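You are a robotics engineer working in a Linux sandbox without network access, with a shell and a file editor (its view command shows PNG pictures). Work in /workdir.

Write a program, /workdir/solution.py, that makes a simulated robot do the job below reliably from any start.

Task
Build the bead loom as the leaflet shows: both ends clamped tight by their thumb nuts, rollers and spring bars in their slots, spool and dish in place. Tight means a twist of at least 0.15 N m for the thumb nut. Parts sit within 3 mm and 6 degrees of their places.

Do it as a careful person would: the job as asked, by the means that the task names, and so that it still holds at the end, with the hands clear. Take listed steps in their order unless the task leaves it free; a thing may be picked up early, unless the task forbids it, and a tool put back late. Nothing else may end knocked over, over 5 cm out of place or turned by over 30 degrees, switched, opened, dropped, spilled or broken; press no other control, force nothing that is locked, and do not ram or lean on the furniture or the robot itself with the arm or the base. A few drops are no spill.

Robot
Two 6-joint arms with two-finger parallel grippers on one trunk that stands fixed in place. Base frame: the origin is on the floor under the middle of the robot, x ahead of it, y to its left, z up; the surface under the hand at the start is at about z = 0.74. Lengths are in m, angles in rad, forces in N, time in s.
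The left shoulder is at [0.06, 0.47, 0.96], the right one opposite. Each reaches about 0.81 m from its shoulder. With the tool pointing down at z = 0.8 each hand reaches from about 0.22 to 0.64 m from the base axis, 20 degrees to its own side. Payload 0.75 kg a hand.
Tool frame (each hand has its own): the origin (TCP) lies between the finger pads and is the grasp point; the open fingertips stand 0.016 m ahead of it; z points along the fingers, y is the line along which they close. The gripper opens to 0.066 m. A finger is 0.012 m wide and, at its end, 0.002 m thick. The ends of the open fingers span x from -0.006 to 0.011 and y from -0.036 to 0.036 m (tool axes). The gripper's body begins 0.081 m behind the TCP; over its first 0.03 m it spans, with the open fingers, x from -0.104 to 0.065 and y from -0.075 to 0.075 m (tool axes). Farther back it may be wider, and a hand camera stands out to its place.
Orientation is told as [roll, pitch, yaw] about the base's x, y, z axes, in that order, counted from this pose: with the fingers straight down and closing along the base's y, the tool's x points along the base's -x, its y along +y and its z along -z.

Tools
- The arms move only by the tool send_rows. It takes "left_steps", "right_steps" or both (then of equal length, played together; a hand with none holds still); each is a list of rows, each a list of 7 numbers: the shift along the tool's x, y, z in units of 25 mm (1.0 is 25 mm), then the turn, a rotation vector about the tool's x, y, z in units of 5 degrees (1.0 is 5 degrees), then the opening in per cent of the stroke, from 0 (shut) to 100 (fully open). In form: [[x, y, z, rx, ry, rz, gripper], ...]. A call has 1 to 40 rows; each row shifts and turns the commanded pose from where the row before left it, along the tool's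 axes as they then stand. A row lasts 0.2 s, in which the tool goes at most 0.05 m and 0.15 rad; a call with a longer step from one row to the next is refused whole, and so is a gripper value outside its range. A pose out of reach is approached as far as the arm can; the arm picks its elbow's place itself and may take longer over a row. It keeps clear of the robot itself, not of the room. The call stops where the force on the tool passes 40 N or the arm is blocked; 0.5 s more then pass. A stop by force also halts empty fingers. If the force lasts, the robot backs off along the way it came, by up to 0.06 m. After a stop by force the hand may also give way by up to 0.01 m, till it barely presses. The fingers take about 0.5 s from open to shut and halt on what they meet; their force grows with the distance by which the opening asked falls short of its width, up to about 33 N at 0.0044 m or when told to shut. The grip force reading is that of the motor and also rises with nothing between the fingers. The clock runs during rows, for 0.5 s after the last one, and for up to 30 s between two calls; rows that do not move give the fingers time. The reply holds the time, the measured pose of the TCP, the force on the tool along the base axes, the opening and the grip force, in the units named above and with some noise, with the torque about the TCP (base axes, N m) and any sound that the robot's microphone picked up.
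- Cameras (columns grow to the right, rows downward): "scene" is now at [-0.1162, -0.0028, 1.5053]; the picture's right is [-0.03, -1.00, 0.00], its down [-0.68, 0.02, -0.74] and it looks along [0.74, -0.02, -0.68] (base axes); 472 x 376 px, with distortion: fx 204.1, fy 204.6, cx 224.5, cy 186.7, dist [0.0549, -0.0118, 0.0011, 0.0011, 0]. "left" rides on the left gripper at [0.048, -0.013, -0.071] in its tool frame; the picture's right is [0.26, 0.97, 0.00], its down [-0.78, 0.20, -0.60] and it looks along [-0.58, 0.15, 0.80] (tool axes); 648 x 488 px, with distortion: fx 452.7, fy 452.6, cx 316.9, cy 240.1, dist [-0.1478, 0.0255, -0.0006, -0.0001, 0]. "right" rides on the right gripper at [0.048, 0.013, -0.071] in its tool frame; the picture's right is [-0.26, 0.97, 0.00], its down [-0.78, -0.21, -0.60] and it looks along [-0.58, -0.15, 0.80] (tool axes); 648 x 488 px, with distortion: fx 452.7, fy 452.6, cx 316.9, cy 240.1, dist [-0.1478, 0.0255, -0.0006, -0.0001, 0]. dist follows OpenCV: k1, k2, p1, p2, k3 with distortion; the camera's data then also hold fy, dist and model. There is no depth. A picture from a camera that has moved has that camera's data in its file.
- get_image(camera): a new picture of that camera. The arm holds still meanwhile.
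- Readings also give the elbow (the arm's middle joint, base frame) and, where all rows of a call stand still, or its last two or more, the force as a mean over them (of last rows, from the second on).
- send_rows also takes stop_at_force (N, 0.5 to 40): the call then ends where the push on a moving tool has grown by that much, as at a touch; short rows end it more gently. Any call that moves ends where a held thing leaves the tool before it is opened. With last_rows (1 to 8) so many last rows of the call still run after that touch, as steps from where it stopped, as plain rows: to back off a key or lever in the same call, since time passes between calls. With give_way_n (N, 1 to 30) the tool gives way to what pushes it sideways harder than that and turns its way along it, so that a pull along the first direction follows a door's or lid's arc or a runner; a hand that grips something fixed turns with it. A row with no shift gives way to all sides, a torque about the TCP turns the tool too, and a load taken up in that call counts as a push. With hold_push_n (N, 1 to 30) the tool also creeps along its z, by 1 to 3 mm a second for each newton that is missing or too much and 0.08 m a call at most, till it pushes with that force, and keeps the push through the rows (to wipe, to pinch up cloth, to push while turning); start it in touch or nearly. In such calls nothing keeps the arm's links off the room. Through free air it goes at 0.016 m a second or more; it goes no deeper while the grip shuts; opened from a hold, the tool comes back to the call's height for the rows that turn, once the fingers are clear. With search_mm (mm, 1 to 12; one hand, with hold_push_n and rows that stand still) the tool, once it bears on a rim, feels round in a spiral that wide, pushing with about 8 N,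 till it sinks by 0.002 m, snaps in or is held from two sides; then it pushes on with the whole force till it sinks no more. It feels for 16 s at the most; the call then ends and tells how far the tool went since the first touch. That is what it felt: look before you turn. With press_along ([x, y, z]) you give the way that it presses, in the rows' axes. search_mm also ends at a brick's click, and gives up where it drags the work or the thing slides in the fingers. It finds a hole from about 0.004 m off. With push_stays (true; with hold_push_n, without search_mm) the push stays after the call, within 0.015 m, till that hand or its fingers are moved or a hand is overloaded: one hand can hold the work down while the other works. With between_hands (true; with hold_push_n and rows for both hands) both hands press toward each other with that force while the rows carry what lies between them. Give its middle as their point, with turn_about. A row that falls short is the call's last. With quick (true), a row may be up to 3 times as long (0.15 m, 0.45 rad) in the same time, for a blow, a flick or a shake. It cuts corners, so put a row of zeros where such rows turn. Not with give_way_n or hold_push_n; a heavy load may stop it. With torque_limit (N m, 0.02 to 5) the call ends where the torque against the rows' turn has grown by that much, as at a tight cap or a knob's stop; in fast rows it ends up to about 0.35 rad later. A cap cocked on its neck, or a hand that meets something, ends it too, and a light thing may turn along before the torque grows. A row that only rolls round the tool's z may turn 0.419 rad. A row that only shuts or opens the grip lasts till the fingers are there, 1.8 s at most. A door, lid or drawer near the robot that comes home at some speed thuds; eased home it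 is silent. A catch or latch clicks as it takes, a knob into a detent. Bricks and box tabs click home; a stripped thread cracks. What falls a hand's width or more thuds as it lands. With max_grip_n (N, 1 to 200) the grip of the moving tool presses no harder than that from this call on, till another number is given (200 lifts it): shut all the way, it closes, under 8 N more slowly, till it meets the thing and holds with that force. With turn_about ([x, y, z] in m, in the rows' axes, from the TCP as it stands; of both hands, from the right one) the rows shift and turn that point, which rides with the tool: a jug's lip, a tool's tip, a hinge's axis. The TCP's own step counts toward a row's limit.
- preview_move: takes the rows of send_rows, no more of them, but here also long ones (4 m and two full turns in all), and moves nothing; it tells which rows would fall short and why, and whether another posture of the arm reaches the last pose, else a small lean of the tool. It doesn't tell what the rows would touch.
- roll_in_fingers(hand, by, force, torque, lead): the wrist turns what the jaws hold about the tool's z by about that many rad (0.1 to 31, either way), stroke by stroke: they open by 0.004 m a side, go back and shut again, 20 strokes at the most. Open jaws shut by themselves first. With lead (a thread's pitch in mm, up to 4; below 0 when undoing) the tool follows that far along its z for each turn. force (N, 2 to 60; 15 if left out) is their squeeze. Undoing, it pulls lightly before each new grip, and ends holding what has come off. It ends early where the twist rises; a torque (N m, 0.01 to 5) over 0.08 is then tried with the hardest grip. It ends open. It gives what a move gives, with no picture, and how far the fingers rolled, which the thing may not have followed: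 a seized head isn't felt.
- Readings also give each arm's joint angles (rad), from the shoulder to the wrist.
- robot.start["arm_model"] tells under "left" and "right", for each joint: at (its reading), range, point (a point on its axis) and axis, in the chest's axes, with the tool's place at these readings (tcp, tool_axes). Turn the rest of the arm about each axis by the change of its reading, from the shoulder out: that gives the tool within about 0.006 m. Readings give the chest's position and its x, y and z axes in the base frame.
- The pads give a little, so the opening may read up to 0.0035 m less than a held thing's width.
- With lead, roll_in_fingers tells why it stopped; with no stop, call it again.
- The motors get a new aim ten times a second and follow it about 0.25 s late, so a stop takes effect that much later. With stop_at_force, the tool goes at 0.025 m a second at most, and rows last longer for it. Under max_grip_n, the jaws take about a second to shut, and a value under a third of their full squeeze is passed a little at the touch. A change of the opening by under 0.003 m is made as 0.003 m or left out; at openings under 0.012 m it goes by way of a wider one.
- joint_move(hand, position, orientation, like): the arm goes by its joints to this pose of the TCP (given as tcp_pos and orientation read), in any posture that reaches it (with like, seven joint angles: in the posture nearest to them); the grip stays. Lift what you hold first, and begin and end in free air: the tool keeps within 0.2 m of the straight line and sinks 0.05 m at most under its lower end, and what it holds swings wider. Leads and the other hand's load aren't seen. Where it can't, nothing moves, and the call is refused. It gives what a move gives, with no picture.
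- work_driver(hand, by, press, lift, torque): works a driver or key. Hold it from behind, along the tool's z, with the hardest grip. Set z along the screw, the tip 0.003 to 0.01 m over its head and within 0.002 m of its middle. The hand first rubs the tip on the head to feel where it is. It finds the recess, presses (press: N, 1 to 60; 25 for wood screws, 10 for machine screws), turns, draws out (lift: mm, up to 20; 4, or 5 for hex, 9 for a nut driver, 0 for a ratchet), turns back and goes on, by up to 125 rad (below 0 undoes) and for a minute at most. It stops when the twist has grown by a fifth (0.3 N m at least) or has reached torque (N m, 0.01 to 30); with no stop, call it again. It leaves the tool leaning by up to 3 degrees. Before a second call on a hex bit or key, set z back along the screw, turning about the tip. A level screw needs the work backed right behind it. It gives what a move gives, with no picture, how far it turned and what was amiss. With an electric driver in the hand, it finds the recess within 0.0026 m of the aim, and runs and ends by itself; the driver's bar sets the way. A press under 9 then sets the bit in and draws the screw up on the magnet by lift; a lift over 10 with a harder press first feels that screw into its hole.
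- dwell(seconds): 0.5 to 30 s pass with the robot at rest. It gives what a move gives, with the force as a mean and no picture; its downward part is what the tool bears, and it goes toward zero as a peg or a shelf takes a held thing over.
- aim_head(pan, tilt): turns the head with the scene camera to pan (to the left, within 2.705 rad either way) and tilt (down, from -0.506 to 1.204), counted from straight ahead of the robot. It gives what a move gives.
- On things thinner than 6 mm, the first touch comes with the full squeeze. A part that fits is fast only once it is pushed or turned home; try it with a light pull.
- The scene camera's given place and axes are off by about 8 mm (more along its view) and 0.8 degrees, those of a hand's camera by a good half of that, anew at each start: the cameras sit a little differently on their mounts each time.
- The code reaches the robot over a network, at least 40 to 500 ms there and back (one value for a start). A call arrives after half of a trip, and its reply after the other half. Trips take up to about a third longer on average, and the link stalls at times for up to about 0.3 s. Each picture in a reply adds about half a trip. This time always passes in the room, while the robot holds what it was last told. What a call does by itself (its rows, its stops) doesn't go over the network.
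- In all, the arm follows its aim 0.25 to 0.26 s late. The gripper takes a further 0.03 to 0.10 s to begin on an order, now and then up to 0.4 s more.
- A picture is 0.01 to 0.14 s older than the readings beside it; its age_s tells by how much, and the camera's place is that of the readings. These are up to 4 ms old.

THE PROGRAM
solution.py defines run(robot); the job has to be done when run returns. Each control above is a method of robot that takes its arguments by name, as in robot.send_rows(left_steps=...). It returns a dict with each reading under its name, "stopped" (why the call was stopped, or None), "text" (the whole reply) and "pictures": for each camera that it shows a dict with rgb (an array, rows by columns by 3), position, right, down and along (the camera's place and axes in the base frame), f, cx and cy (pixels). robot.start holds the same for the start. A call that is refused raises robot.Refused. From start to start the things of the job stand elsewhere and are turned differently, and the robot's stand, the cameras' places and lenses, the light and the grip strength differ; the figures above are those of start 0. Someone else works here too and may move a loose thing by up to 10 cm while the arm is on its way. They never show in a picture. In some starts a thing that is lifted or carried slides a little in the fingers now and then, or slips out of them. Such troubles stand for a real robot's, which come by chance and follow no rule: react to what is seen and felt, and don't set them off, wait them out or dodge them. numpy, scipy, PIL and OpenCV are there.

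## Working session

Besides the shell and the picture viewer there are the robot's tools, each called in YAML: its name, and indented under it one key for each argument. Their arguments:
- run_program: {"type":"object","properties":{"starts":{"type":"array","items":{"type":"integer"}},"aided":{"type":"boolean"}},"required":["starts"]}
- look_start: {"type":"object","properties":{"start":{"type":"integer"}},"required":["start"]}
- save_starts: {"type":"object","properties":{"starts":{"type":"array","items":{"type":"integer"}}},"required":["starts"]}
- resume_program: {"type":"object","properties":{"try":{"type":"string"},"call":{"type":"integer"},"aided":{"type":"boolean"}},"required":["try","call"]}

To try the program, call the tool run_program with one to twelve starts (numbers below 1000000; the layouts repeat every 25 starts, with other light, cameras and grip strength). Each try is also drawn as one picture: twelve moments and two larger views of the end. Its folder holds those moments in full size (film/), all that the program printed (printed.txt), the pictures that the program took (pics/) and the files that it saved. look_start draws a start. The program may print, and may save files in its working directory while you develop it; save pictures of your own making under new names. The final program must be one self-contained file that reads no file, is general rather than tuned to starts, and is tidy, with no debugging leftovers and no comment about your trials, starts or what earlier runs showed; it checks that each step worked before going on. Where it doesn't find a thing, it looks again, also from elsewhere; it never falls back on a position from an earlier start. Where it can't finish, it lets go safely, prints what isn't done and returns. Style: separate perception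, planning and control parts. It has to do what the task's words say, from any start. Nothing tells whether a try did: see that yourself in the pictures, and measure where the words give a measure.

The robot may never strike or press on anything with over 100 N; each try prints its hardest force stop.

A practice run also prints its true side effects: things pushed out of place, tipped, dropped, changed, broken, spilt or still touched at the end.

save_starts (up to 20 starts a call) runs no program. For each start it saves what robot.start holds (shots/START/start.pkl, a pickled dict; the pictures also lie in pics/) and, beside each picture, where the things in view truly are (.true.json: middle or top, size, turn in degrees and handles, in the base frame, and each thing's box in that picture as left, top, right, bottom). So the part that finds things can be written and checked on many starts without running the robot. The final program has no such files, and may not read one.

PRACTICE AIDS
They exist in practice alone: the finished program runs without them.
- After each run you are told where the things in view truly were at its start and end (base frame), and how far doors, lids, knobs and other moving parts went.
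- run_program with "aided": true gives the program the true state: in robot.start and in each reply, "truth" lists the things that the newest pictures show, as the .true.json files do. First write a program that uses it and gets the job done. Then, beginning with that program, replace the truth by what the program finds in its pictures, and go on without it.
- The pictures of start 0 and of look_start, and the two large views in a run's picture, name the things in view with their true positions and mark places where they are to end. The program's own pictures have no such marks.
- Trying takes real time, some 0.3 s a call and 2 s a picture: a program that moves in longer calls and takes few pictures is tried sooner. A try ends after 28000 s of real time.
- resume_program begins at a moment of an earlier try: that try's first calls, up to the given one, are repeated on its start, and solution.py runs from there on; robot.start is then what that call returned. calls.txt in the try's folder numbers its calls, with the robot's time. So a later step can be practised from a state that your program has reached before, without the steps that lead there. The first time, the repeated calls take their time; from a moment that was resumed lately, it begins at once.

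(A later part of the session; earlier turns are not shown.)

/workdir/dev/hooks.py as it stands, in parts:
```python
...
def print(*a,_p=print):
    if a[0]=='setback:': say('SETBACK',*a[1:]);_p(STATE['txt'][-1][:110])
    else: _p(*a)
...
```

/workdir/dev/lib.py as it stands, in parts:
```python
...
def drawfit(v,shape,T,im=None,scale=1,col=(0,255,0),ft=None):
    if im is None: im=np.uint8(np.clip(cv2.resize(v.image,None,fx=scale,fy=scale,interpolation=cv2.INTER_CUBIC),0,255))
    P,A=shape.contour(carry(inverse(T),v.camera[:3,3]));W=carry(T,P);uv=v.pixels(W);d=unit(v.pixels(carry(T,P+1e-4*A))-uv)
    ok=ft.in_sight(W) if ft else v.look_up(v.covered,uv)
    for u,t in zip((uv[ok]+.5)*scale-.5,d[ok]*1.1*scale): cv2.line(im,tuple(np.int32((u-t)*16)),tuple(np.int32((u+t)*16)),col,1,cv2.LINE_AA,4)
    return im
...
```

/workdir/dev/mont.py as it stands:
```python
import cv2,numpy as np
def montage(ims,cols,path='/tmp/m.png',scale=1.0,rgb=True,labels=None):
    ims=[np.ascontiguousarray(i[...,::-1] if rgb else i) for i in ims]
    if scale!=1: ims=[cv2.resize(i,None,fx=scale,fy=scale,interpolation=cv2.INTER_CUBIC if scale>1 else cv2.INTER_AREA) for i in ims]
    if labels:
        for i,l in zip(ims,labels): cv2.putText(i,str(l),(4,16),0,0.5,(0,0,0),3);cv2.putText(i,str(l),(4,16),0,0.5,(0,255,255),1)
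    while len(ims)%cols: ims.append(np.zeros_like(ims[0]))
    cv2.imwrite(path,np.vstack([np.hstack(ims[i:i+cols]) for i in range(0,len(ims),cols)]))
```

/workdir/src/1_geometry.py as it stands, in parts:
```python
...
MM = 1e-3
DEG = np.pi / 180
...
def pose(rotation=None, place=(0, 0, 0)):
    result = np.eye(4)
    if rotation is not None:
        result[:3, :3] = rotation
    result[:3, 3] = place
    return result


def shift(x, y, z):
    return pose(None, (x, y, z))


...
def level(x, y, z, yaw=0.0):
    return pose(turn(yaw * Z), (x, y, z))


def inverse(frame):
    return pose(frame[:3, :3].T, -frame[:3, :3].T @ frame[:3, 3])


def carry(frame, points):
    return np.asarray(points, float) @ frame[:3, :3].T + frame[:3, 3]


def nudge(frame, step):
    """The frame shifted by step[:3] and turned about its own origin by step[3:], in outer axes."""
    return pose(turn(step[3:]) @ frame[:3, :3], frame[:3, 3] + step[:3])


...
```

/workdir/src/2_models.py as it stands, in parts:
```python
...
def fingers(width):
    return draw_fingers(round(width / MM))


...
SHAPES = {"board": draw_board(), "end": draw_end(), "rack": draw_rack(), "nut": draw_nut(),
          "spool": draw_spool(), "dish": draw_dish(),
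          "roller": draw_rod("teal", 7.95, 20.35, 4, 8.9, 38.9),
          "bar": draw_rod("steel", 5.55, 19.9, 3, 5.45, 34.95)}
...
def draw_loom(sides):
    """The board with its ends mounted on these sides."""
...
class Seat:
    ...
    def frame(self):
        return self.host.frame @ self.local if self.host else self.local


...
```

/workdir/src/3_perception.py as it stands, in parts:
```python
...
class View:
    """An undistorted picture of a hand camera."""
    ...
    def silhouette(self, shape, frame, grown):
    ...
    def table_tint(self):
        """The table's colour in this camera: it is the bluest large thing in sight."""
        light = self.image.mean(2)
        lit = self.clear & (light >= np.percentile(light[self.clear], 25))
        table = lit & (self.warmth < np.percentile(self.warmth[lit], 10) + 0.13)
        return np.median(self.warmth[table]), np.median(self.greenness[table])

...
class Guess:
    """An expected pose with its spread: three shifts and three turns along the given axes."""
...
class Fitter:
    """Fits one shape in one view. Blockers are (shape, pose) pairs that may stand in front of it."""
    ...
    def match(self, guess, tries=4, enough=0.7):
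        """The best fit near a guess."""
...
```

View /tmp/m.png

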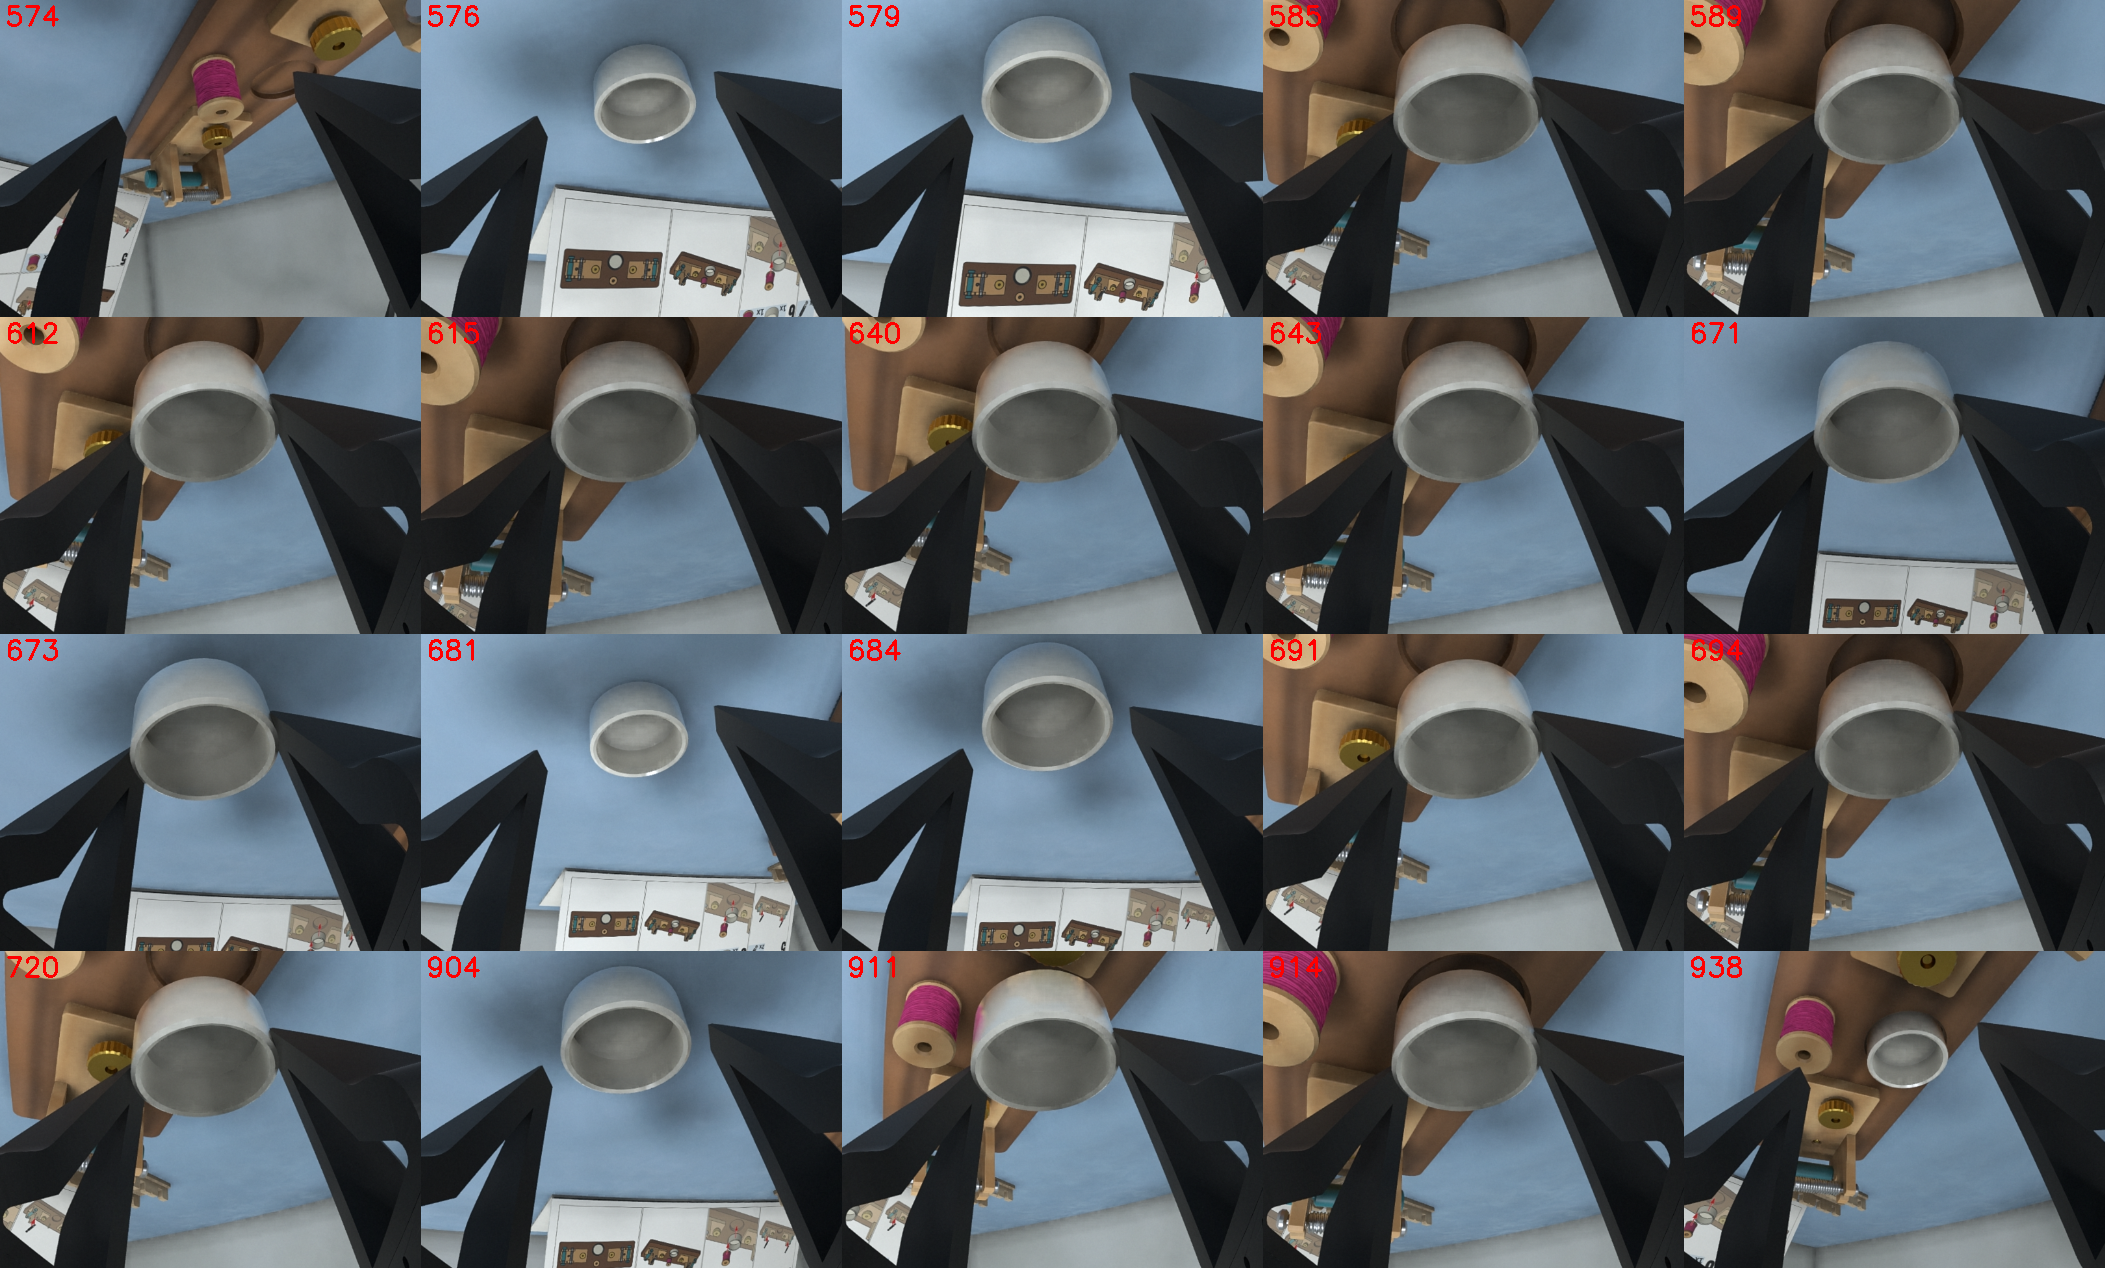

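```bash
cd /workdir; cat src/3_perception.py
```

```text
# ---------------------------------------------------------------------------------------------
# Perception: pictures, model fitting and the calibration of the arms
# ---------------------------------------------------------------------------------------------

# Warmth and greenness of each paint as against the table, and their spreads.
PAINTS = {"table": (0.0, 0.0, 0.11, 0.06), "walnut": (0.88, -0.015, 0.3, 0.05),
          "beech": (0.85, 0.045, 0.33, 0.055), "card": (0.6, 0.015, 0.2, 0.06),
          "brass": (1.25, 0.32, 0.6, 0.19), "yarn": (0.72, -1.0, 0.45, 0.75),
          "china": (0.31, 0.005, 0.18, 0.05), "teal": (-0.58, 0.36, 0.42, 0.2),
          "steel": (0.25, -0.005, 0.17, 0.07)}
MARGIN = np.array([30, 22])


class View:
    """An undistorted picture of a hand camera."""

    def __init__(self, picture):
        height, width = picture["rgb"].shape[:2]
        self.focal = picture["f"]
        self.size = np.array([width, height]) + 2 * MARGIN
        self.centre = np.array([picture["cx"], picture["cy"]]) + MARGIN
        lens = np.array([[picture["f"], 0, picture["cx"]], [0, picture["fy"], picture["cy"]], [0, 0, 1]])
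        ideal = np.array([[self.focal, 0, self.centre[0]], [0, self.focal, self.centre[1]], [0, 0, 1]])
        columns, rows = cv2.initUndistortRectifyMap(lens, np.array(picture["dist"], float), None, ideal,
                                                    tuple(map(int, self.size)), cv2.CV_32FC1)
        rgb = cv2.remap(picture["rgb"], columns, rows, cv2.INTER_CUBIC, borderMode=cv2.BORDER_REPLICATE)
        self.image = cv2.GaussianBlur(rgb.astype(np.float32), (0, 0), 0.6)
        inside = (columns > 2) & (columns < width - 3) & (rows > 2) & (rows < height - 3)
        self.covered = np.pad(inside[3:-3, 3:-3], 3)
        self.clear = self.covered
        red, green, blue = np.moveaxis(np.log(cv2.GaussianBlur(self.image, (0, 0), 0.9) + 2), 2, 0)
        self.warmth, self.greenness = red - blue, green - (red + blue) / 2
        self.glare = self.image[..., 0] > 245
        left, _, right = np.linalg.svd(np.array([picture["right"], picture["down"], picture["along"]]).T)
        self.told = self.camera = pose(left @ right, picture["position"])
        self.hand = self.joints = self.tool = self.gripper = None
        self.tint, self.maps = (0.0, 0.0), {}

    def place(self, calibration, gripper):
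        """Works out where the camera truly was, and masks the fingers."""
        self.tool, self.gripper = calibration.tool(self.joints), gripper
        self.camera = self.tool @ calibration.mount
        self.clear = self.covered & ~self.silhouette(gripper, self.tool, 4)

    def silhouette(self, shape, frame, grown):
        mask = np.zeros(self.covered.shape, np.uint8)
        for corners in shape.corners:
            points = carry(inverse(self.camera) @ frame, corners)
            if points[:, 2].min() < 4 * MM:
                points = np.linspace(points[:, None], points[None], 12).reshape(-1, 3)
                points = points[points[:, 2] > 4 * MM]
            if len(points) > 2:
                pixels = self.focal * points[:, :2] / points[:, 2:] + self.centre
                cv2.fillConvexPoly(mask, cv2.convexHull(pixels.astype(np.int32)), 1)
        return cv2.dilate(mask, np.ones((2 * grown + 1,) * 2, np.uint8)) > 0

    def table_tint(self):
        """The table's colour in this camera: it is the bluest large thing in sight."""
        light = self.image.mean(2)
        lit = self.clear & (light >= np.percentile(light[self.clear], 25))
        table = lit & (self.warmth < np.percentile(self.warmth[lit], 10) + 0.13)
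        return np.median(self.warmth[table]), np.median(self.greenness[table])

    def paint(self, name):
        """How well each pixel matches a paint, from 0 to 1."""
        if name not in self.maps:
            warm, green, warm_spread, green_spread = PAINTS[name]
            off = (((self.warmth - self.tint[0] - warm) / warm_spread) ** 2
                   + ((self.greenness - self.tint[1] - green) / green_spread) ** 2)
            self.maps[name] = (1 / (1 + off ** 3)).astype(np.float32)
        return self.maps[name]

    def pixels(self, points):
        seen = carry(inverse(self.camera), points)
        return self.focal * seen[..., :2] / np.maximum(seen[..., 2:], 1e-4) + self.centre

    def ground(self, pixels, height):
        """Where the lines of sight through these pixels meet a level plane."""
        flat = (np.asarray(pixels, float) - self.centre) / self.focal
        rays = np.concatenate([flat, np.ones(flat.shape[:-1] + (1,))], -1) @ self.camera[:3, :3].T
        return self.camera[:3, 3] + rays * (height - self.camera[2, 3]) / np.minimum(rays[..., 2:], -1e-3)

    def look_up(self, layer, pixels):
        index = np.clip(np.round(pixels), 0, self.size - 1).astype(int)
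        return layer[index[..., 1], index[..., 0]]

    def find_edges(self, pixels, normals, reach, paint):
        """For each pixel the offset along its normal of the likeliest edge, and its strength."""
        steps = np.arange(-reach - 3, reach + 3.01, 0.5)

        def profile(layer, sideways):
            grid = (pixels + sideways * normals[:, ::-1] * [1, -1])[:, None] + steps[:, None] * normals[:, None]
            return cv2.remap(layer, grid.astype(np.float32), None, cv2.INTER_LINEAR,
                             borderMode=cv2.BORDER_REPLICATE)

        colours = sum(profile(self.image, sideways) for sideways in (-1.5, 0, 1.5)) / 3
        change = colours[:, 2:] - colours[:, :-2]
        light = change.mean(2, keepdims=True)
        strength = cv2.GaussianBlur(np.sqrt((light ** 2).sum(2) + 2 * ((change - light) ** 2).sum(2)), (5, 1), 1)
        before, here, after = strength[:, 2:-4], strength[:, 3:-3], strength[:, 4:-2]
        painted = profile(paint, 0)
        sides = painted[:, :-8], painted[:, 8:]
        liking = 0.4 + 0.3 * np.maximum(*sides) + 0.6 * np.abs(sides[0] - sides[1])
        steps = steps[4:-4]
        merit = ((here >= before) & (here > after)) * np.sqrt(here) * liking * np.exp(-(steps / reach) ** 2)
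        best = np.arange(len(pixels)), merit.argmax(1)
        curve = np.minimum(before[best] - 2 * here[best] + after[best], -1e-6)
        found = merit[best] > 0
        return found * (steps[best[1]] + 0.25 * (before[best] - after[best]) / curve), found * here[best]


class Guess:
    """An expected pose with its spread: three shifts and three turns along the given axes."""

    def __init__(self, frame, shifts, turns, axes=None):
        self.frame = frame
        self.spread = np.r_[np.broadcast_to(shifts, 3), np.broadcast_to(turns, 3)]
        self.axes = np.kron(np.eye(2), np.eye(3) if axes is None else axes)
        self.information = self.axes @ np.diag(self.spread ** -2) @ self.axes.T

    def narrow(self, match, good):
        """Takes in a fit if it is good, allowing for the error in its camera's place."""
        if match.merit > good:
            self.frame, self.information = match.frame, self.information + match.information / 16


def resting(frame, sideways, yaw, slack=1.0):
    """A guess for a thing that rests on something level."""
    return Guess(frame, (sideways, sideways, 0.5 * MM * slack), (0.25 * DEG * slack, 0.25 * DEG * slack, yaw))


class Match:
    """A fitted pose: the share of edges that agree, of paint that agrees, and of the thing in sight,
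    and the number of edge points that it rests on."""

    def __init__(self, frame, edges=0.0, paint=0.0, sight=0.0, count=0, information=None):
        self.frame, self.edges, self.paint, self.sight = frame, edges, paint, sight
        self.count, self.information = count, information
        self.merit = edges * min(1.0, 0.2 + 1.3 * paint) * min(1.0, max((sight / 0.5) ** 0.25, (count / 250) ** 0.15))


def edge_weight(count):
    """Each edge point is good to 0.3 px, but many of them are worth no more than forty."""
    return 11 * 40 / max(40, count)


class Fitter:
    """Fits one shape in one view. Blockers are (shape, pose) pairs that may stand in front of it."""

    def __init__(self, view, shape, blockers=(), held=False):
        self.view, self.shape = view, shape
        self.blockers = list(blockers) + [(view.gripper, view.tool)] * held
        self.mask = view.covered if held else view.clear
        paints = set(shape.skin_paints) & set(PAINTS)
        self.paint = np.max([view.paint(name) for name in paints] or [np.ones_like(view.warmth)], 0)
        self.chance = np.random.default_rng(0)

    def in_sight(self, points):
        free = self.view.look_up(self.mask, self.view.pixels(points))
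        eye = self.view.camera[:3, 3]
        for shape, frame in self.blockers:
            middle, rays = carry(frame, shape.middle) - eye, unit(points - eye)
            near = free & (np.linalg.norm(np.cross(rays, middle), axis=1) < shape.radius)
            if near.any():
                back = inverse(frame)
                free[near] = ~shape.hides(carry(back, points[near]), carry(back, eye))
        return free

    def outline(self, frame):
        """The edge points in sight, their pixels and normals, and their share of all that face the camera."""
        points, along = self.shape.contour(carry(inverse(frame), self.view.camera[:3, 3]))
        free = self.in_sight(carry(frame, points))
        points, along = points[free], along[free]
        pixels = self.view.pixels(carry(frame, points))
        normals = unit(self.view.pixels(carry(frame, points + 1e-4 * along)) - pixels)[:, ::-1] * [-1, 1]
        return points, pixels, normals, free.mean()

    def slopes(self, points, normals, pivot):
        """How the points' pixels move along the normals as the thing shifts and turns about a pivot."""
        seen = carry(inverse(self.view.camera), points)
        slope = np.c_[normals, -(normals * seen[:, :2]).sum(1) / seen[:, 2]] * self.view.focal / seen[:, 2:]
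        slope = slope @ self.view.camera[:3, :3].T
        return np.c_[slope, np.cross(points - pivot, slope)]

    def doubt(self, frame, point):
        """How far off a fit in this view may leave the thing near a point."""
        points, _, normals, _ = self.outline(frame)
        slopes = self.slopes(carry(frame, points), normals, point)
        information = slopes.T @ slopes * edge_weight(len(points)) / 16
        variances = np.diag(np.linalg.inv(information + resting(frame, 5 * MM, 3 * DEG, 2).information))
        return np.sqrt(variances @ [1, 1, 0.3, 0, 0, 0.04 ** 2])

    def refine(self, frame, guess, reaches):
        """Robust Gauss-Newton on the edges, searched within a shrinking reach in pixels."""
        for reach in reaches:
            points, pixels, normals, sight = self.outline(frame)
            if len(points) < 15:
                return Match(frame)
            offsets, strength = self.view.find_edges(pixels, normals, reach, self.paint)
            targets, trust = pixels + offsets[:, None] * normals, np.clip((strength - 2) / 5, 0, 1)
            for _ in range(4):
                errors = ((targets - self.view.pixels(carry(frame, points))) * normals).sum(1)
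                weights = trust / (1 + (errors / (0.3 * reach)) ** 2) ** 2 * edge_weight(len(points))
                slopes = self.slopes(carry(frame, points), normals, frame[:3, 3])
                information = slopes.T @ (slopes * weights[:, None])
                pull = slopes.T @ (weights * errors) + guess.information @ offset(frame, guess.frame)
                frame = nudge(frame, np.linalg.solve(information + guess.information, pull))
        return Match(frame, np.mean(trust * (np.abs(errors) < 1.2)), self.painted(frame), sight, len(points), information)

    def painted(self, frame):
        """The share of the visible skin that has its own paint, or glare in its stead."""
        view, skin, paints = self.view, carry(frame, self.shape.skin), self.shape.skin_paints
        free = self.in_sight(skin) & ~self.shape.hides(self.shape.skin, carry(inverse(frame), view.camera[:3, 3]))
        pixels = {name: view.pixels(skin[free & (paints == name)]) for name in set(paints) & set(PAINTS)}
        shares = [np.maximum(view.look_up(view.paint(name), at), view.look_up(view.glare, at)) for name, at in pixels.items()]
        return float(np.concatenate(shares).mean()) if shares and free.any() else 1.0

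    def rough(self, guess, count):
        """The few distinct poses that cover most of the paint, from samples that close in on them."""
        view, skin = self.view, self.shape.skin[:200]
        evidence = cv2.GaussianBlur((1.3 * self.paint - 0.7 * view.paint("table") - 0.3) * view.clear, (0, 0), 1.5)
        eye = view.camera[:3, 3]

        def cover(moves):
            turns = (Rotation.from_rotvec(moves[:, 3:]).as_matrix() @ guess.frame[:3, :3]).swapaxes(1, 2)
            points = skin @ turns + (guess.frame[:3, 3] + moves[:, :3])[:, None]
            rays = points - eye
            areas = np.abs((self.shape.skin_normals[:200] @ turns * rays).sum(2)) / (rays ** 2).sum(2) ** 1.5
            return points, areas

        whole = cover(np.zeros((1, 6)))[1].sum()
        steps = self.chance.normal(size=(800, 6))
        scales = np.minimum(1, np.r_[[self.shape.radius] * 3, [1] * 3] / guess.spread)
        for scale in (0.5, 0.35, 0.25, 0.15, 0.1, 0.06, 0):
            moves = (steps * guess.spread) @ guess.axes.T
            points, areas = cover(moves)
            merit = (view.look_up(evidence, view.pixels(points)) * areas).sum(1) / whole - 0.01 * (steps ** 2).sum(1)
            best = []
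            while len(best) < count and merit.max() > -np.inf:
                best.append(merit.argmax())
                apart = np.linalg.norm(points[:, :20] - points[best[-1], :20], axis=2).mean(1)
                merit[apart < 0.2 * self.shape.radius] = -np.inf
            kept = np.repeat(steps[best], 80, 0)
            noise = self.chance.normal(size=kept.shape) * self.chance.uniform(0.2, 1.2, (len(kept), 1))
            steps = np.vstack([steps[best], kept + scale * scales * noise])
        return [nudge(guess.frame, moves[index]) for index in best]

    def match(self, guess, tries=4, enough=0.7):
        """The best fit near a guess."""
        span = guess.spread[:3].max() + guess.spread[3:].max() * self.shape.radius * 0.3
        size = self.view.focal / np.linalg.norm(guess.frame[:3, 3] - self.view.camera[:3, 3])
        widest = size * min(1.5 * span, 0.2 * self.shape.radius)
        reaches = [reach for reach in (24, 18, 13, 9) if reach < widest] + [6, 4, 3, 2, 2]
        best = self.refine(guess.frame, guess, reaches)
        if best.merit < enough and tries:
            for frame in self.rough(guess, tries):
                best = max(best, self.refine(frame, guess, reaches), key=lambda match: match.merit)
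        for _ in range(2 * tries):
            if not 0.1 < best.merit < enough:
                break
            most = np.r_[[0.04 * self.shape.radius + MM] * 3, [3 * DEG] * 3]
            jolt = guess.axes @ (np.minimum(guess.spread, most) * self.chance.normal(size=6))
< truncated lines 265-387 >
...  """The distance from unknown things, which are taken to lean away like the leaflet."""
        index = np.clip(np.round((points[..., :2] - self.ORIGIN) / self.CELL), 0, np.subtract(self.CELLS, 1))
        return self.distances[index[..., 0].astype(int), index[..., 1].astype(int)] + 0.3 * (points[..., 2] - TABLE)


# The paint that shows each kind up, how high it lies, and the least area worth a fit.
SIGNS = {"board": ("walnut", 0.02, 8e-3), "rack": ("teal", 0.016, 1.5e-4), "end": ("beech", 0.02, 1.5e-3),
         "nut": ("brass", 0.01, 1.5e-4), "spool": ("yarn", 0.017, 1e-4), "dish": ("china", 0.014, 5e-4),
         "roller": ("teal", 0.009, 2e-4), "bar": ("steel", 0.006, 1e-4)}
# The least merit of a fit that counts.
GOOD = {"board": 0.6, "loom": 0.45, "rack": 0.42, "end": 0.5, "nut": 0.5, "spool": 0.5, "dish": 0.5,
        "roller": 0.45, "bar": 0.45}


class World:
    """What is known of the things, and how pictures update it."""

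    def __init__(self):
        self.things, self.lost, self.seats, self.clutter = [], [], [], Clutter()

    def all(self, kind):
        return [thing for thing in self.things if thing.kind == kind]

    @property
    def board(self):
        return self.all("board")[0]

    def loose(self, kind):
        return [thing for thing in self.all(kind) if not thing.placed]

    def seated(self, kind):
        return [thing for thing in self.all(kind) if thing.placed]

    def open_seats(self, kind):
        hosts, taken = self.all("board") + self.seated("end"), [thing.seat for thing in self.things]
        return [seat for seat in self.seats if seat.kind == kind and seat.host in hosts and seat not in taken]

    def lose(self, thing):
        thing.seat, thing.moves = None, thing.moves + 1
        self.lost.append([thing] + self.riders(thing))
        self.things = [other for other in self.things if other not in self.lost[-1]]

    def sought(self, kind):
        return next((group[0] for group in self.lost if group[0].kind == kind), None)

    def add(self, kind, frame, height=TABLE):
        thing = self.sought(kind)
        if thing:
            self.things += self.lost.pop([group[0] for group in self.lost].index(thing))
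            self.move(thing, frame)
            thing.height = height
            return thing
        thing = Thing(kind, frame, height)
        self.things.append(thing)
        if kind in ("board", "end"):
            self.seats += seats_on(thing)
        return thing

    def riders(self, host):
        """The things that sit on this one, directly or not."""
        direct = [thing for thing in self.things if thing.seat and thing.seat.host is host]
        return direct + [rider for thing in direct for rider in self.riders(thing)]

    def move(self, thing, frame):
        """Moves a thing, and with it all that it is assembled with."""
        change = pose(turn(offset(thing.frame, frame)[3:]), frame[:3, 3]) @ shift(*-thing.frame[:3, 3])
        while thing.seat:
            thing = thing.seat.host
        for moved in [thing] + self.riders(thing):
            moved.frame = change @ moved.frame

    def missing(self, kind):
        return PARTS.get(kind, 1) - len(self.all(kind))

    def mounted(self, host):
        return [end for end in sum(self.lost, self.things) if end.kind == "end" and end.seat and end.seat.host is host]

    def fitter(self, view, kind, thing=None, held=False):
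        """Fits a thing past all the others; the board is fitted as one piece with its mounted ends."""
        ends = self.mounted(thing)
        shape = draw_loom(tuple(sorted(int(end.seat.local[0, 3] < 0) for end in ends))) if ends else SHAPES[kind]
        others = [(other.shape, other.frame) for other in self.things if other is not thing and other not in ends]
        return Fitter(view, shape, others, held)

    def track(self, view, thing, sideways=2 * MM, yaw=2 * DEG, slack=1.5):
        """Refits a resting thing near its last pose; True if it is seen there."""
        guess = resting(raised(levelled(thing), thing.height - thing.frame[2, 3]), sideways, yaw, slack)
        good = GOOD["loom" if thing.kind == "board" else thing.kind]
        match = self.fitter(view, thing.kind, thing).match(guess, enough=good + 0.25)
        if match.merit < good:
            return False
        self.move(thing, match.frame)
        return True

    def follow(self, view, thing):
        """Tracks a thing that may have been nudged; True if it is seen."""
        if self.track(view, thing, 3 * MM, 2 * DEG):
            return True
        if thing.kind == "end" and thing.placed:
            return self.follow(view, self.board)
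        seen = self.track(view, thing, 12 * MM, 15 * DEG, 3)
        if seen:
            self.track(view, thing, 5 * MM, 2 * DEG)
        return seen

    def track_held(self, view, thing, slack=1.0):
        """Refits a thing between the fingers; True if it is seen there."""
        guess = Guess(thing.frame, slack * np.array([1.5, 0.5, 1.5]) * MM, slack * np.array([1, 2.5, 1]) * DEG,
                      view.tool[:3, :3])
        match = self.fitter(view, thing.kind, thing, held=True).match(guess, enough=0.8)
        if match.merit < GOOD[thing.kind] - 0.1:
            return False
        thing.frame = match.frame
        return True

    def unmoved(self, view, thing):
        """Whether a thing still shows where it is known to be, under the open fingers."""
        match = self.fitter(view, thing.kind, thing, held=True).match(Guess(thing.frame, 2 * MM, DEG), tries=1, enough=0.3)
        return match.merit > 0.3 and distance(match.frame, thing.frame) < 5 * MM

    def on_pin(self, views, nut):
        """Whether most views show brass in a nut's place, be it straight or cocked."""
        frame = raised(nut.seat.frame, nut.seat.floor)
        return np.median([self.fitter(view, "nut", nut).painted(frame) for view in views]) > 0.4

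    def fit_seat(self, view, seat, thing=None):
        """The pose of a part that is seen within 3 mm and 6 degrees of its seat, or else None."""
        rest = raised(seat.frame, 0 if thing and thing.tight else seat.floor / 2)
        guess = Guess(rest, (MM, MM, 4 * MM), (2 * DEG, 2 * DEG, 2 * DEG))
        match = self.fitter(view, seat.kind, thing).match(guess, tries=2, enough=GOOD[seat.kind] + 0.1)
        error = offset(rest, match.frame)
        near = np.linalg.norm(error[:3]) < 3 * MM + rest[2, 3] - seat.frame[2, 3] and np.linalg.norm(error[3:]) < 6 * DEG
        return match.frame if near and match.merit > GOOD[seat.kind] else None

    def follow_nut(self, view, nut):
        """Refits the loom round the nut between the fingers. Gives the nut's height over its seat,
        which is endless if it isn't seen to sit straight, or None if the loom isn't seen."""
        loom = self.fitter(view, "board", self.board).match(resting(levelled(self.board), 4 * MM, 4 * DEG), enough=0.45)
        if loom.merit < 0.3:
            return None
        self.move(self.board, raised(loom.frame, TABLE - loom.frame[2, 3]))
        guess = Guess(raised(nut.frame, nut.seat.floor / 2), (2 * MM, 2 * MM, 2 * MM), 0.5 * DEG)
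        match = self.fitter(view, "nut", nut, held=True).match(guess, enough=GOOD["nut"])
        if match.merit < GOOD["nut"] - 0.1:
            return np.inf
        step = offset(nut.frame, match.frame)
        self.move(nut, shift(*step[:2], 0) @ nut.frame)
        return step[2]

    def discover(self, view, kind, slack=1.5):
        """Looks all over a view for things of a kind that stand upright on the table and aren't known yet."""
        shape, sought, (paint, height, area) = SHAPES[kind], self.sought(kind), SIGNS[kind]
        mask = (view.paint(shape.paints[0] if sought else paint) > 0.5) & view.clear
        for thing in self.things:
            mask &= ~view.silhouette(thing.shape, thing.frame, 5)
        fitter, matches = self.fitter(view, kind, sought), []
        yaw, sight = 0.01 if kind in ROUND else np.pi, 0.35 if sought else 0.6
        for middle in [middle for middle in blobs(view, mask, TABLE + height, area) if on_table(view, shape, middle)][:5]:
            guess = resting(level(*(middle - shape.middle)[:2], TABLE), min(0.4 * shape.radius, 0.04), yaw, slack)
            first = fitter.match(guess, tries=3 if kind in ROUND else 6, enough=0.8)
            matches += [first] + [fitter.match(resting(first.frame @ change, 5 * MM, 3 * DEG, slack), tries=0)
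                                  for change in MIX_UPS.get(kind, ())]
        heading, good = sought.frame[:3, 0] if sought else np.zeros(3), GOOD["loom" if self.mounted(sought) else kind]
        for match in sorted(matches, key=lambda match: -match.merit - 0.05 * heading @ match.frame[:3, 0]):
            apart = all(distance(match.frame, other.frame) > shape.radius for other in self.all(kind))
            apart &= all(board.shape.gap(carry(inverse(board.frame), match.frame[:3, 3])) > MM for board in self.all("board"))
            if self.missing(kind) and apart and match.merit > good and match.sight > sight:
                self.add(kind, match.frame)

    def gap(self, points):
        """How far points are from the table and the known things."""
        gaps = [thing.shape.gap(carry(inverse(thing.frame), points)) for thing in self.things]
        return np.min(gaps + [points[:, 2] - TABLE], 0)

    def hints(self, view, kind):
        """Where patches of a part's paint that no known thing explains lie, on the table or on things."""
        paint, height, area = SIGNS[kind]
        mask = (view.paint(paint) > 0.5) & view.clear
        for thing in self.things:
            mask &= ~view.silhouette(thing.shape, thing.frame, 3) | (view.paint(paint) > view.paint(thing.shape.paints[0]))
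        rays = [np.linspace(view.camera[:3, 3], middle, 200) for middle in blobs(view, mask, TABLE + height, area)]
        points = [ray[np.argmax(self.gap(ray) < height + MM)] for ray in rays]
        return [point for point in points if self.clutter.gap(point) > 0][:5]

    def landed(self, shape, frame, eye):
        """The nearest pose along the line of sight at which a shape rests on something, or None."""
        way = unit(carry(frame, shape.middle) - eye)
        steps = np.arange(-30, 31)[:, None] * MM * way
        free = np.array([self.gap(carry(frame, shape.probes[::2]) + step).min() > -2 * MM for step in steps])
        stops = steps[:-1][free[:-1] & ~free[1:]]
        return shift(*min(stops, key=np.linalg.norm) + 1.5 * MM * way / way[2]) @ frame if len(stops) else None

    def locate(self, views, kind, point):
        """The pose of a part that lies anyhow near a point, or None if most views don't show one.
        Of the poses in which it rests on something, the one that explains most edges wins."""
        shape, fitters, starts, best = SHAPES[kind], [self.fitter(view, kind) for view in views], [], (0, None)
        for lie, fitter in itertools.product(LIES[kind], fitters):
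            guess = Guess(shift(*point) @ lie @ shift(*-shape.middle), max(9 * MM, 0.2 * shape.radius), 12 * DEG)
            match = fitter.match(guess, tries=2)
            if abs((lie[:3, :3] @ shape.axis - match.frame[:3, :3] @ shape.axis)[2]) < 0.75:
                starts.append((match, fitter))
        for start, first in sorted(starts, key=lambda pair: -pair[0].merit)[:3 * len(views)]:
            for frame, tilt, worth in ((flattened(shape, start.frame), 0.3 * DEG, 1), (start.frame, 8 * DEG, 0.75)):
                frame = self.landed(shape, frame, first.view.camera[:3, 3])
                if frame is None:
                    continue
                guess = Guess(frame, (4 * MM, 4 * MM, 0.3 * MM), (tilt, tilt, 5 * DEG))
                for fitter in sorted(fitters, key=lambda fitter: fitter is not first):
                    guess.narrow(fitter.refine(guess.frame, guess, (9, 6, 4, 3, 2)), 0.8 * GOOD[kind])
                checks = [fitter.refine(guess.frame, Guess(guess.frame, 0.5 * MM, DEG), (4, 3, 2)) for fitter in fitters]
                evidence = worth * sum(check.count * max(0, check.edges - 0.4) for check in checks)
                if evidence > best[0] and np.median([check.merit for check in checks]) > 0.9 * GOOD[kind]:
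                    best = evidence, guess.frame
        return best[1]

    def read_rack(self, view):
        """Finds the rods that lie in the rack's slots."""
        for rack, x in itertools.product(self.all("rack"), RACK_SLOTS):
            for kind, height in (("roller", 16 * MM), ("bar", 15 * MM)):
                frame = rack.frame @ level(x * MM, 0, height, np.pi / 2)
                taken = any(distance(frame, rod.frame) < 0.015 for rod in self.things if rod.kind in RODS)
                if self.missing(kind) and not taken:
                    match = self.fitter(view, kind).match(resting(frame, 1.5 * MM, 1.5 * DEG), tries=2, enough=0.6)
                    if match.merit > GOOD[kind] and match.paint > 0.3 and match.sight > 0.6:
                        rod = self.add(kind, match.frame, TABLE + height)
                        rod.seat = Seat(kind, rack, inverse(rack.frame) @ rod.frame, 12 * MM)

    def read_seats(self, view, kind):
        """Finds missing parts that sit in their seats after all."""
        for seat in self.open_seats(kind):
            if self.missing(kind):
                self.track(view, seat.host)
                if self.fit_seat(view, seat) is not None:
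                    self.put(self.add(kind, seat.frame), seat)

    def put(self, thing, seat):
        thing.frame, thing.height, thing.twists, thing.goes = seat.frame, seat.frame[2, 3], [], 0
        thing.seat = seat if seat.host else None


def flattened(shape, frame):
    """The pose turned so that the shape's axis is upright or level, whichever is nearer.
    For an end, that is the steepest of its three axes."""
    axis = frame[:3, np.abs(frame[2, :3]).argmax()] if shape is SHAPES["end"] else frame[:3, :3] @ shape.axis
    hinge = np.cross(axis, unit(axis * (Z if abs(axis[2]) > 0.7 else X + Y)))
    return nudge(frame, np.r_[0, 0, 0, unit(hinge) * np.arcsin(np.linalg.norm(hinge))])


def levelled(thing):
    """The pose of a resting thing, or of a seat, without the slight tilt that a fit leaves."""
    frame = thing.frame
    if thing.kind in RODS:
        frame = level(*frame[:3, 3], yaw_of(frame)) @ spin(-np.arcsin(frame[2, 0]) * Y)
    flat = flattened(SHAPES[thing.kind], frame)
    return flat if np.linalg.norm(offset(frame, flat)) < 4 * DEG else frame


def on_table(view, shape, middle):
    """Whether bare table shows around a thing, as it doesn't around a drawing in the leaflet."""
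    angles = np.arange(36) * 10 * DEG
    ring = middle * [1, 1, 0] + TABLE * Z
    pixels = view.pixels(ring + 1.2 * shape.radius * np.c_[np.cos(angles), np.sin(angles), 0 * angles])
    clear = view.look_up(view.clear, pixels)
    return clear.sum() > 5 and view.look_up(view.paint("table"), pixels[clear]).mean() > 0.2
```

```bash
cd /workdir; cat dev/show.py; cat dev/ed.py; cat src/1_geometry.py
```

```text
"""show.py TRY [picture numbers]: overlays of the fits"""
from lib import *
def getview(d,no,e=None):
    calls=[int(l.split()[0]) for l in open(d+'/calls.txt') if 'get_image' in l];fs=[f for f in sorted(glob.glob(f'{d}/pics/*.png'),key=lambda f:int(f.split('/')[-1].split('_')[0])) if '/000_' not in f]
    f=fs[calls.index(no)-len(calls)];p=json.load(open(f[:-4]+'.json'));p['rgb']=cv2.imread(f)[...,::-1].copy();v=View(p)
    if e: v.hand=e['hand'];v.joints=e['joints'];v.tool=e['tool'];v.camera=e['camera'];v.gripper=fingers(e['width']);v.tint=e['tint'];v.clear=v.covered&~v.silhouette(v.gripper,v.tool,4)
    return v
def fitter_of(v,e): return Fitter(v,SHAPES[e['kind']],[(SHAPES[k],T) for k,T in e['blockers']],e['held'])
def guess_of(e): return Guess(e['guess'],e['spread'][:3],e['spread'][3:],e['axes'][:3,:3])
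def loadrun(t):
    d=glob.glob(f'/workdir/runs/{t}*')[0];return d,pickle.load(open(d+'/log.pkl','rb'))[0]
if __name__=='__main__':
    d,L=loadrun(sys.argv[1]);F=[e for e in L if e['tag']=='fit'];args=sys.argv[2:];sc=1
    if args and args[0].startswith('x'): sc=float(args.pop(0)[1:])
    nos=list(map(int,args)) or sorted({e['no'] for e in F});ims=[];lab=[]
    for no in nos:
        E=[e for e in F if e['no']==no];v=getview(d,no,E[0] if E else None);im=np.uint8(np.clip(cv2.resize(v.image,None,fx=sc,fy=sc,interpolation=cv2.INTER_CUBIC),0,255))
        for e in sorted(E,key=lambda e:e['merit']):
            if e['merit']>.4 or e['merit']==max(x['merit'] for x in E if x['kind']==e['kind']):
                v.camera=e['camera'];drawfit(v,SHAPES[e['kind']],e['frame'],im,sc,(0,255,0) if e['merit']>GOOD[e['kind']] else (255,0,0),fitter_of(v,e))
        ims.append(im);lab.append(no)
    n=len(ims);cols=1 if n==1 else 2 if n<=4 else 3 if n<=9 else 4 if n<=16 else 5
    montage(ims,cols,labels=lab,scale=min(1,2100/(cols*ims[0].shape[1])))
import glob
def sub(n,a,b):
    f=glob.glob(f'/workdir/src/{n}_*')[0] if isinstance(n,int) else n
    s=open(f).read();assert s.count(a)==1,(f,a,s.count(a));open(f,'w').write(s.replace(a,b))
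def cut(n,a,b,new):
    """replace from the start of a up to the start of b (or the end if b is None)"""
    f=glob.glob(f'/workdir/src/{n}_*')[0] if isinstance(n,int) else n
    s=open(f).read();assert s.count(a)==1,(f,a,s.count(a));i=s.index(a);j=len(s) if b is None else s.index(b,i+1);open(f,'w').write(s[:i]+new+s[j:])
"""Builds the bead loom with two arms and their hand cameras.

The file has five parts: geometry, models of the things, perception, planning and control.
Poses are 4 x 4 matrices in metres; the drawings of the parts are in millimetres.
"""
import copy
import functools
import itertools

import cv2
import numpy as np
from scipy.optimize import least_squares
from scipy.spatial import ConvexHull
from scipy.spatial.transform import Rotation

# ---------------------------------------------------------------------------------------------
# Geometry
# ---------------------------------------------------------------------------------------------

MM = 1e-3
DEG = np.pi / 180
X, Y, Z = np.eye(3)
HANDS = ("left", "right")
TABLE = 0.74
TOOL_DOWN = np.diag([-1.0, 1.0, -1.0])


def pose(rotation=None, place=(0, 0, 0)):
    result = np.eye(4)
    if rotation is not None:
        result[:3, :3] = rotation
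    result[:3, 3] = place
    return result


def shift(x, y, z):
    return pose(None, (x, y, z))


def turn(vector):
    return cv2.Rodrigues(np.array(vector, float))[0]


def spin(vector):
    return pose(turn(vector))


def turn_vector(rotation):
    return Rotation.from_matrix(rotation[:3, :3]).as_rotvec()


def level(x, y, z, yaw=0.0):
    return pose(turn(yaw * Z), (x, y, z))


def inverse(frame):
    return pose(frame[:3, :3].T, -frame[:3, :3].T @ frame[:3, 3])


def carry(frame, points):
    return np.asarray(points, float) @ frame[:3, :3].T + frame[:3, 3]


def nudge(frame, step):
    """The frame shifted by step[:3] and turned about its own origin by step[3:], in outer axes."""
    return pose(turn(step[3:]) @ frame[:3, :3], frame[:3, 3] + step[:3])


def offset(start, end):
    """The step that nudges start onto end."""
    return np.r_[end[:3, 3] - start[:3, 3], turn_vector(end[:3, :3] @ start[:3, :3].T)]


def raised(frame, height):
    return shift(0, 0, height) @ frame


def unit(vectors):
    return vectors / (np.linalg.norm(vectors, axis=-1, keepdims=True) + 1e-12)


def wrap(angle):
    return (angle + np.pi) % (2 * np.pi) - np.pi


def yaw_of(frame):
    return np.arctan2(frame[1, 0], frame[0, 0])


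def distance(first, second):
    """Horizontal distance between two frames."""
    return np.linalg.norm(first[:2, 3] - second[:2, 3])


class Kinematics:
    """One arm: waist, shoulder, elbow, forearm roll, wrist pitch and wrist roll."""

    UPPER, FORE, WRIST = 0.3059, 0.3, 0.1997

    def __init__(self, hand):
        self.shoulder = np.array([0.06, 0.47 if hand == "left" else -0.47, 0.96])

    def chain(self, joints):
        """The tool's pose, and each joint's axis and place."""
        rotation, place = np.eye(3), self.shoulder
        axes, places = [], []
        lengths = (0, self.UPPER, self.FORE, 0, self.WRIST, 0)
        for angle, axis, length in zip(joints, (Z, Y, Y, Z, Y, Z), lengths):
            axes.append(rotation @ axis)
            places.append(place)
            rotation = rotation @ turn(angle * axis)
            place = place + length * rotation[:, 2]
        return pose(rotation, place), np.array(axes), np.array(places)

    def forward(self, joints):
        return self.chain(joints)[0]

    def jacobian(self, joints, point=None):
        tool, axes, places = self.chain(joints)
        point = tool[:3, 3] if point is None else point
        return np.vstack([np.cross(axes, point - places).T, axes.T])

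    def solve(self, tools):
        """Joint angles for one tool pose or many; the elbow is straight where they are out of reach."""
        along, side = tools[..., :3, 2], tools[..., :3, 1]
        wrist = tools[..., :3, 3] - self.WRIST * along - self.shoulder
        waist = np.arctan2(wrist[..., 1], wrist[..., 0])
        cosine = ((wrist ** 2).sum(-1) - self.UPPER ** 2 - self.FORE ** 2) / (2 * self.UPPER * self.FORE)
        elbow = np.arccos(np.clip(cosine, -1, 1))
        shoulder = (np.arctan2(np.hypot(wrist[..., 0], wrist[..., 1]), wrist[..., 2])
                    - np.arctan2(self.FORE * np.sin(elbow), self.UPPER + self.FORE * np.cos(elbow)))
        slope = shoulder + elbow
        across = np.stack([-np.sin(waist), np.cos(waist), 0 * waist], -1)
        forearm = np.stack([np.cos(waist) * np.sin(slope), np.sin(waist) * np.sin(slope), np.cos(slope)], -1)
        hinge = unit(np.cross(forearm, along))
        twist = np.arctan2((np.cross(across, hinge) * forearm).sum(-1), (across * hinge).sum(-1))
        pitch = np.arccos(np.clip((forearm * along).sum(-1), -1, 1))
        roll = np.arctan2((np.cross(hinge, side) * along).sum(-1), (hinge * side).sum(-1))
        return np.stack([waist, shoulder, elbow, twist, pitch, roll], -1)
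```

```bash
cd /workdir/dev; cat > /tmp/d.py <<'E'
from lib import *
d='/workdir/runs/041_start221/pics/'
def load(n):
    p=json.load(open(d+f'{n}_right.json'));p['rgb']=cv2.imread(d+f'{n}_right.png')[...,::-1].copy();v=View(p)
    mount=pose(np.array([[-0.26,0.97,0],[-0.78,-0.21,-0.6],[-0.58,-0.15,0.8]]).T,[0.048,0.013,-0.071]);u,_,w=np.linalg.svd(mount[:3,:3]);mount[:3,:3]=u@w
    v.tool=v.told@inverse(mount);v.gripper=fingers(0.0488);v.clear=v.covered&~v.silhouette(v.gripper,v.tool,14);return v
t=load(579).table_tint()
ims=[]
import re
for n in (585,589,615,643,694,911,914):
    v=load(n);v.tint=t
    c=carry(v.tool,(0.003,0,0.0125))
    f=Fitter(v,SHAPES['dish']);m=f.match(Guess(shift(*c)@shift(0,0,-0.015),6*MM,5*DEG),tries=6,enough=.9)
    best=None
    fb=Fitter(v,draw_loom((0,1)),[(SHAPES['dish'],m.frame)])
    for yaw in np.arange(0,360,180)+float(sys.argv[1]):
      for dz in (0.019,0.035,0.047):
        g=level(*m.frame[:3,3],yaw*DEG)@shift(0,0.026,-0.013-dz)
        for k in range(6):
            gg=nudge(g,np.random.normal(size=6)*[.005,.005,.003,.02,.02,.06])
            b=fb.match(Guess(gg,10*MM,4*DEG),tries=1,enough=.7)
            if best is None or b.edges*b.count**.5>best.edges*best.count**.5: best=b
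    rel=inverse(best.frame@shift(0,-.026,.013))@m.frame
    print(n,'dish %.2f'%m.merit,'board e%.2f n%d'%(best.edges,best.count),(rel[:3,3]*1e3).round(1),np.degrees(rel[:2,2]).round(1))
    im=np.uint8(np.clip(v.image,0,255));drawfit(v,draw_loom((0,1)),best.frame,im,1,(0,255,0),fb);drawfit(v,SHAPES['dish'],m.frame,im,1,(255,0,0),f);ims.append(im)
montage(ims,3)
E
PYTHONPATH=. timeout 500 python /tmp/d.py -138
```

```text
Traceback (most recent call last):
  File "/tmp/d.py", line 1, in <module>
    from lib import *
  File "/workdir/dev/lib.py", line 3, in <module>
    from mont import montage
  File "/workdir/dev/mont.py", line 1, in <module>
    import cv2,numpy as np
ModuleNotFoundError: No module named 'cv2'
```

View /tmp/m.png

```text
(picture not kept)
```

```bash
cd /workdir/dev; echo $PYTHONPATH; cp /tmp/d.py dish_chk.py; timeout 500 python dish_chk.py -138
```

```text
585 dish 0.71 board e0.60 n94 [ 2.9 -3.4 39. ] [ 0.1 -1. ]
589 dish 0.64 board e0.52 n109 [ 0.9  0.3 19.3] [-1.  -0.8]
615 dish 0.68 board e0.72 n122 [-9.7  0.1 18. ] [-0.3 -0.3]
643 dish 0.74 board e0.69 n115 [-9.  -0.4 22.4] [0.1 0.2]
694 dish 0.67 board e0.65 n127 [-7.   1.7 16.7] [-0.4 -0.6]
911 dish 0.56 board e0.37 n166 [-5.1  8.9 33.8] [-0.8  0.2]
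914 dish 0.66 board e0.65 n122 [ 1.4  1.4 15.2] [-1.  -0.5]
```

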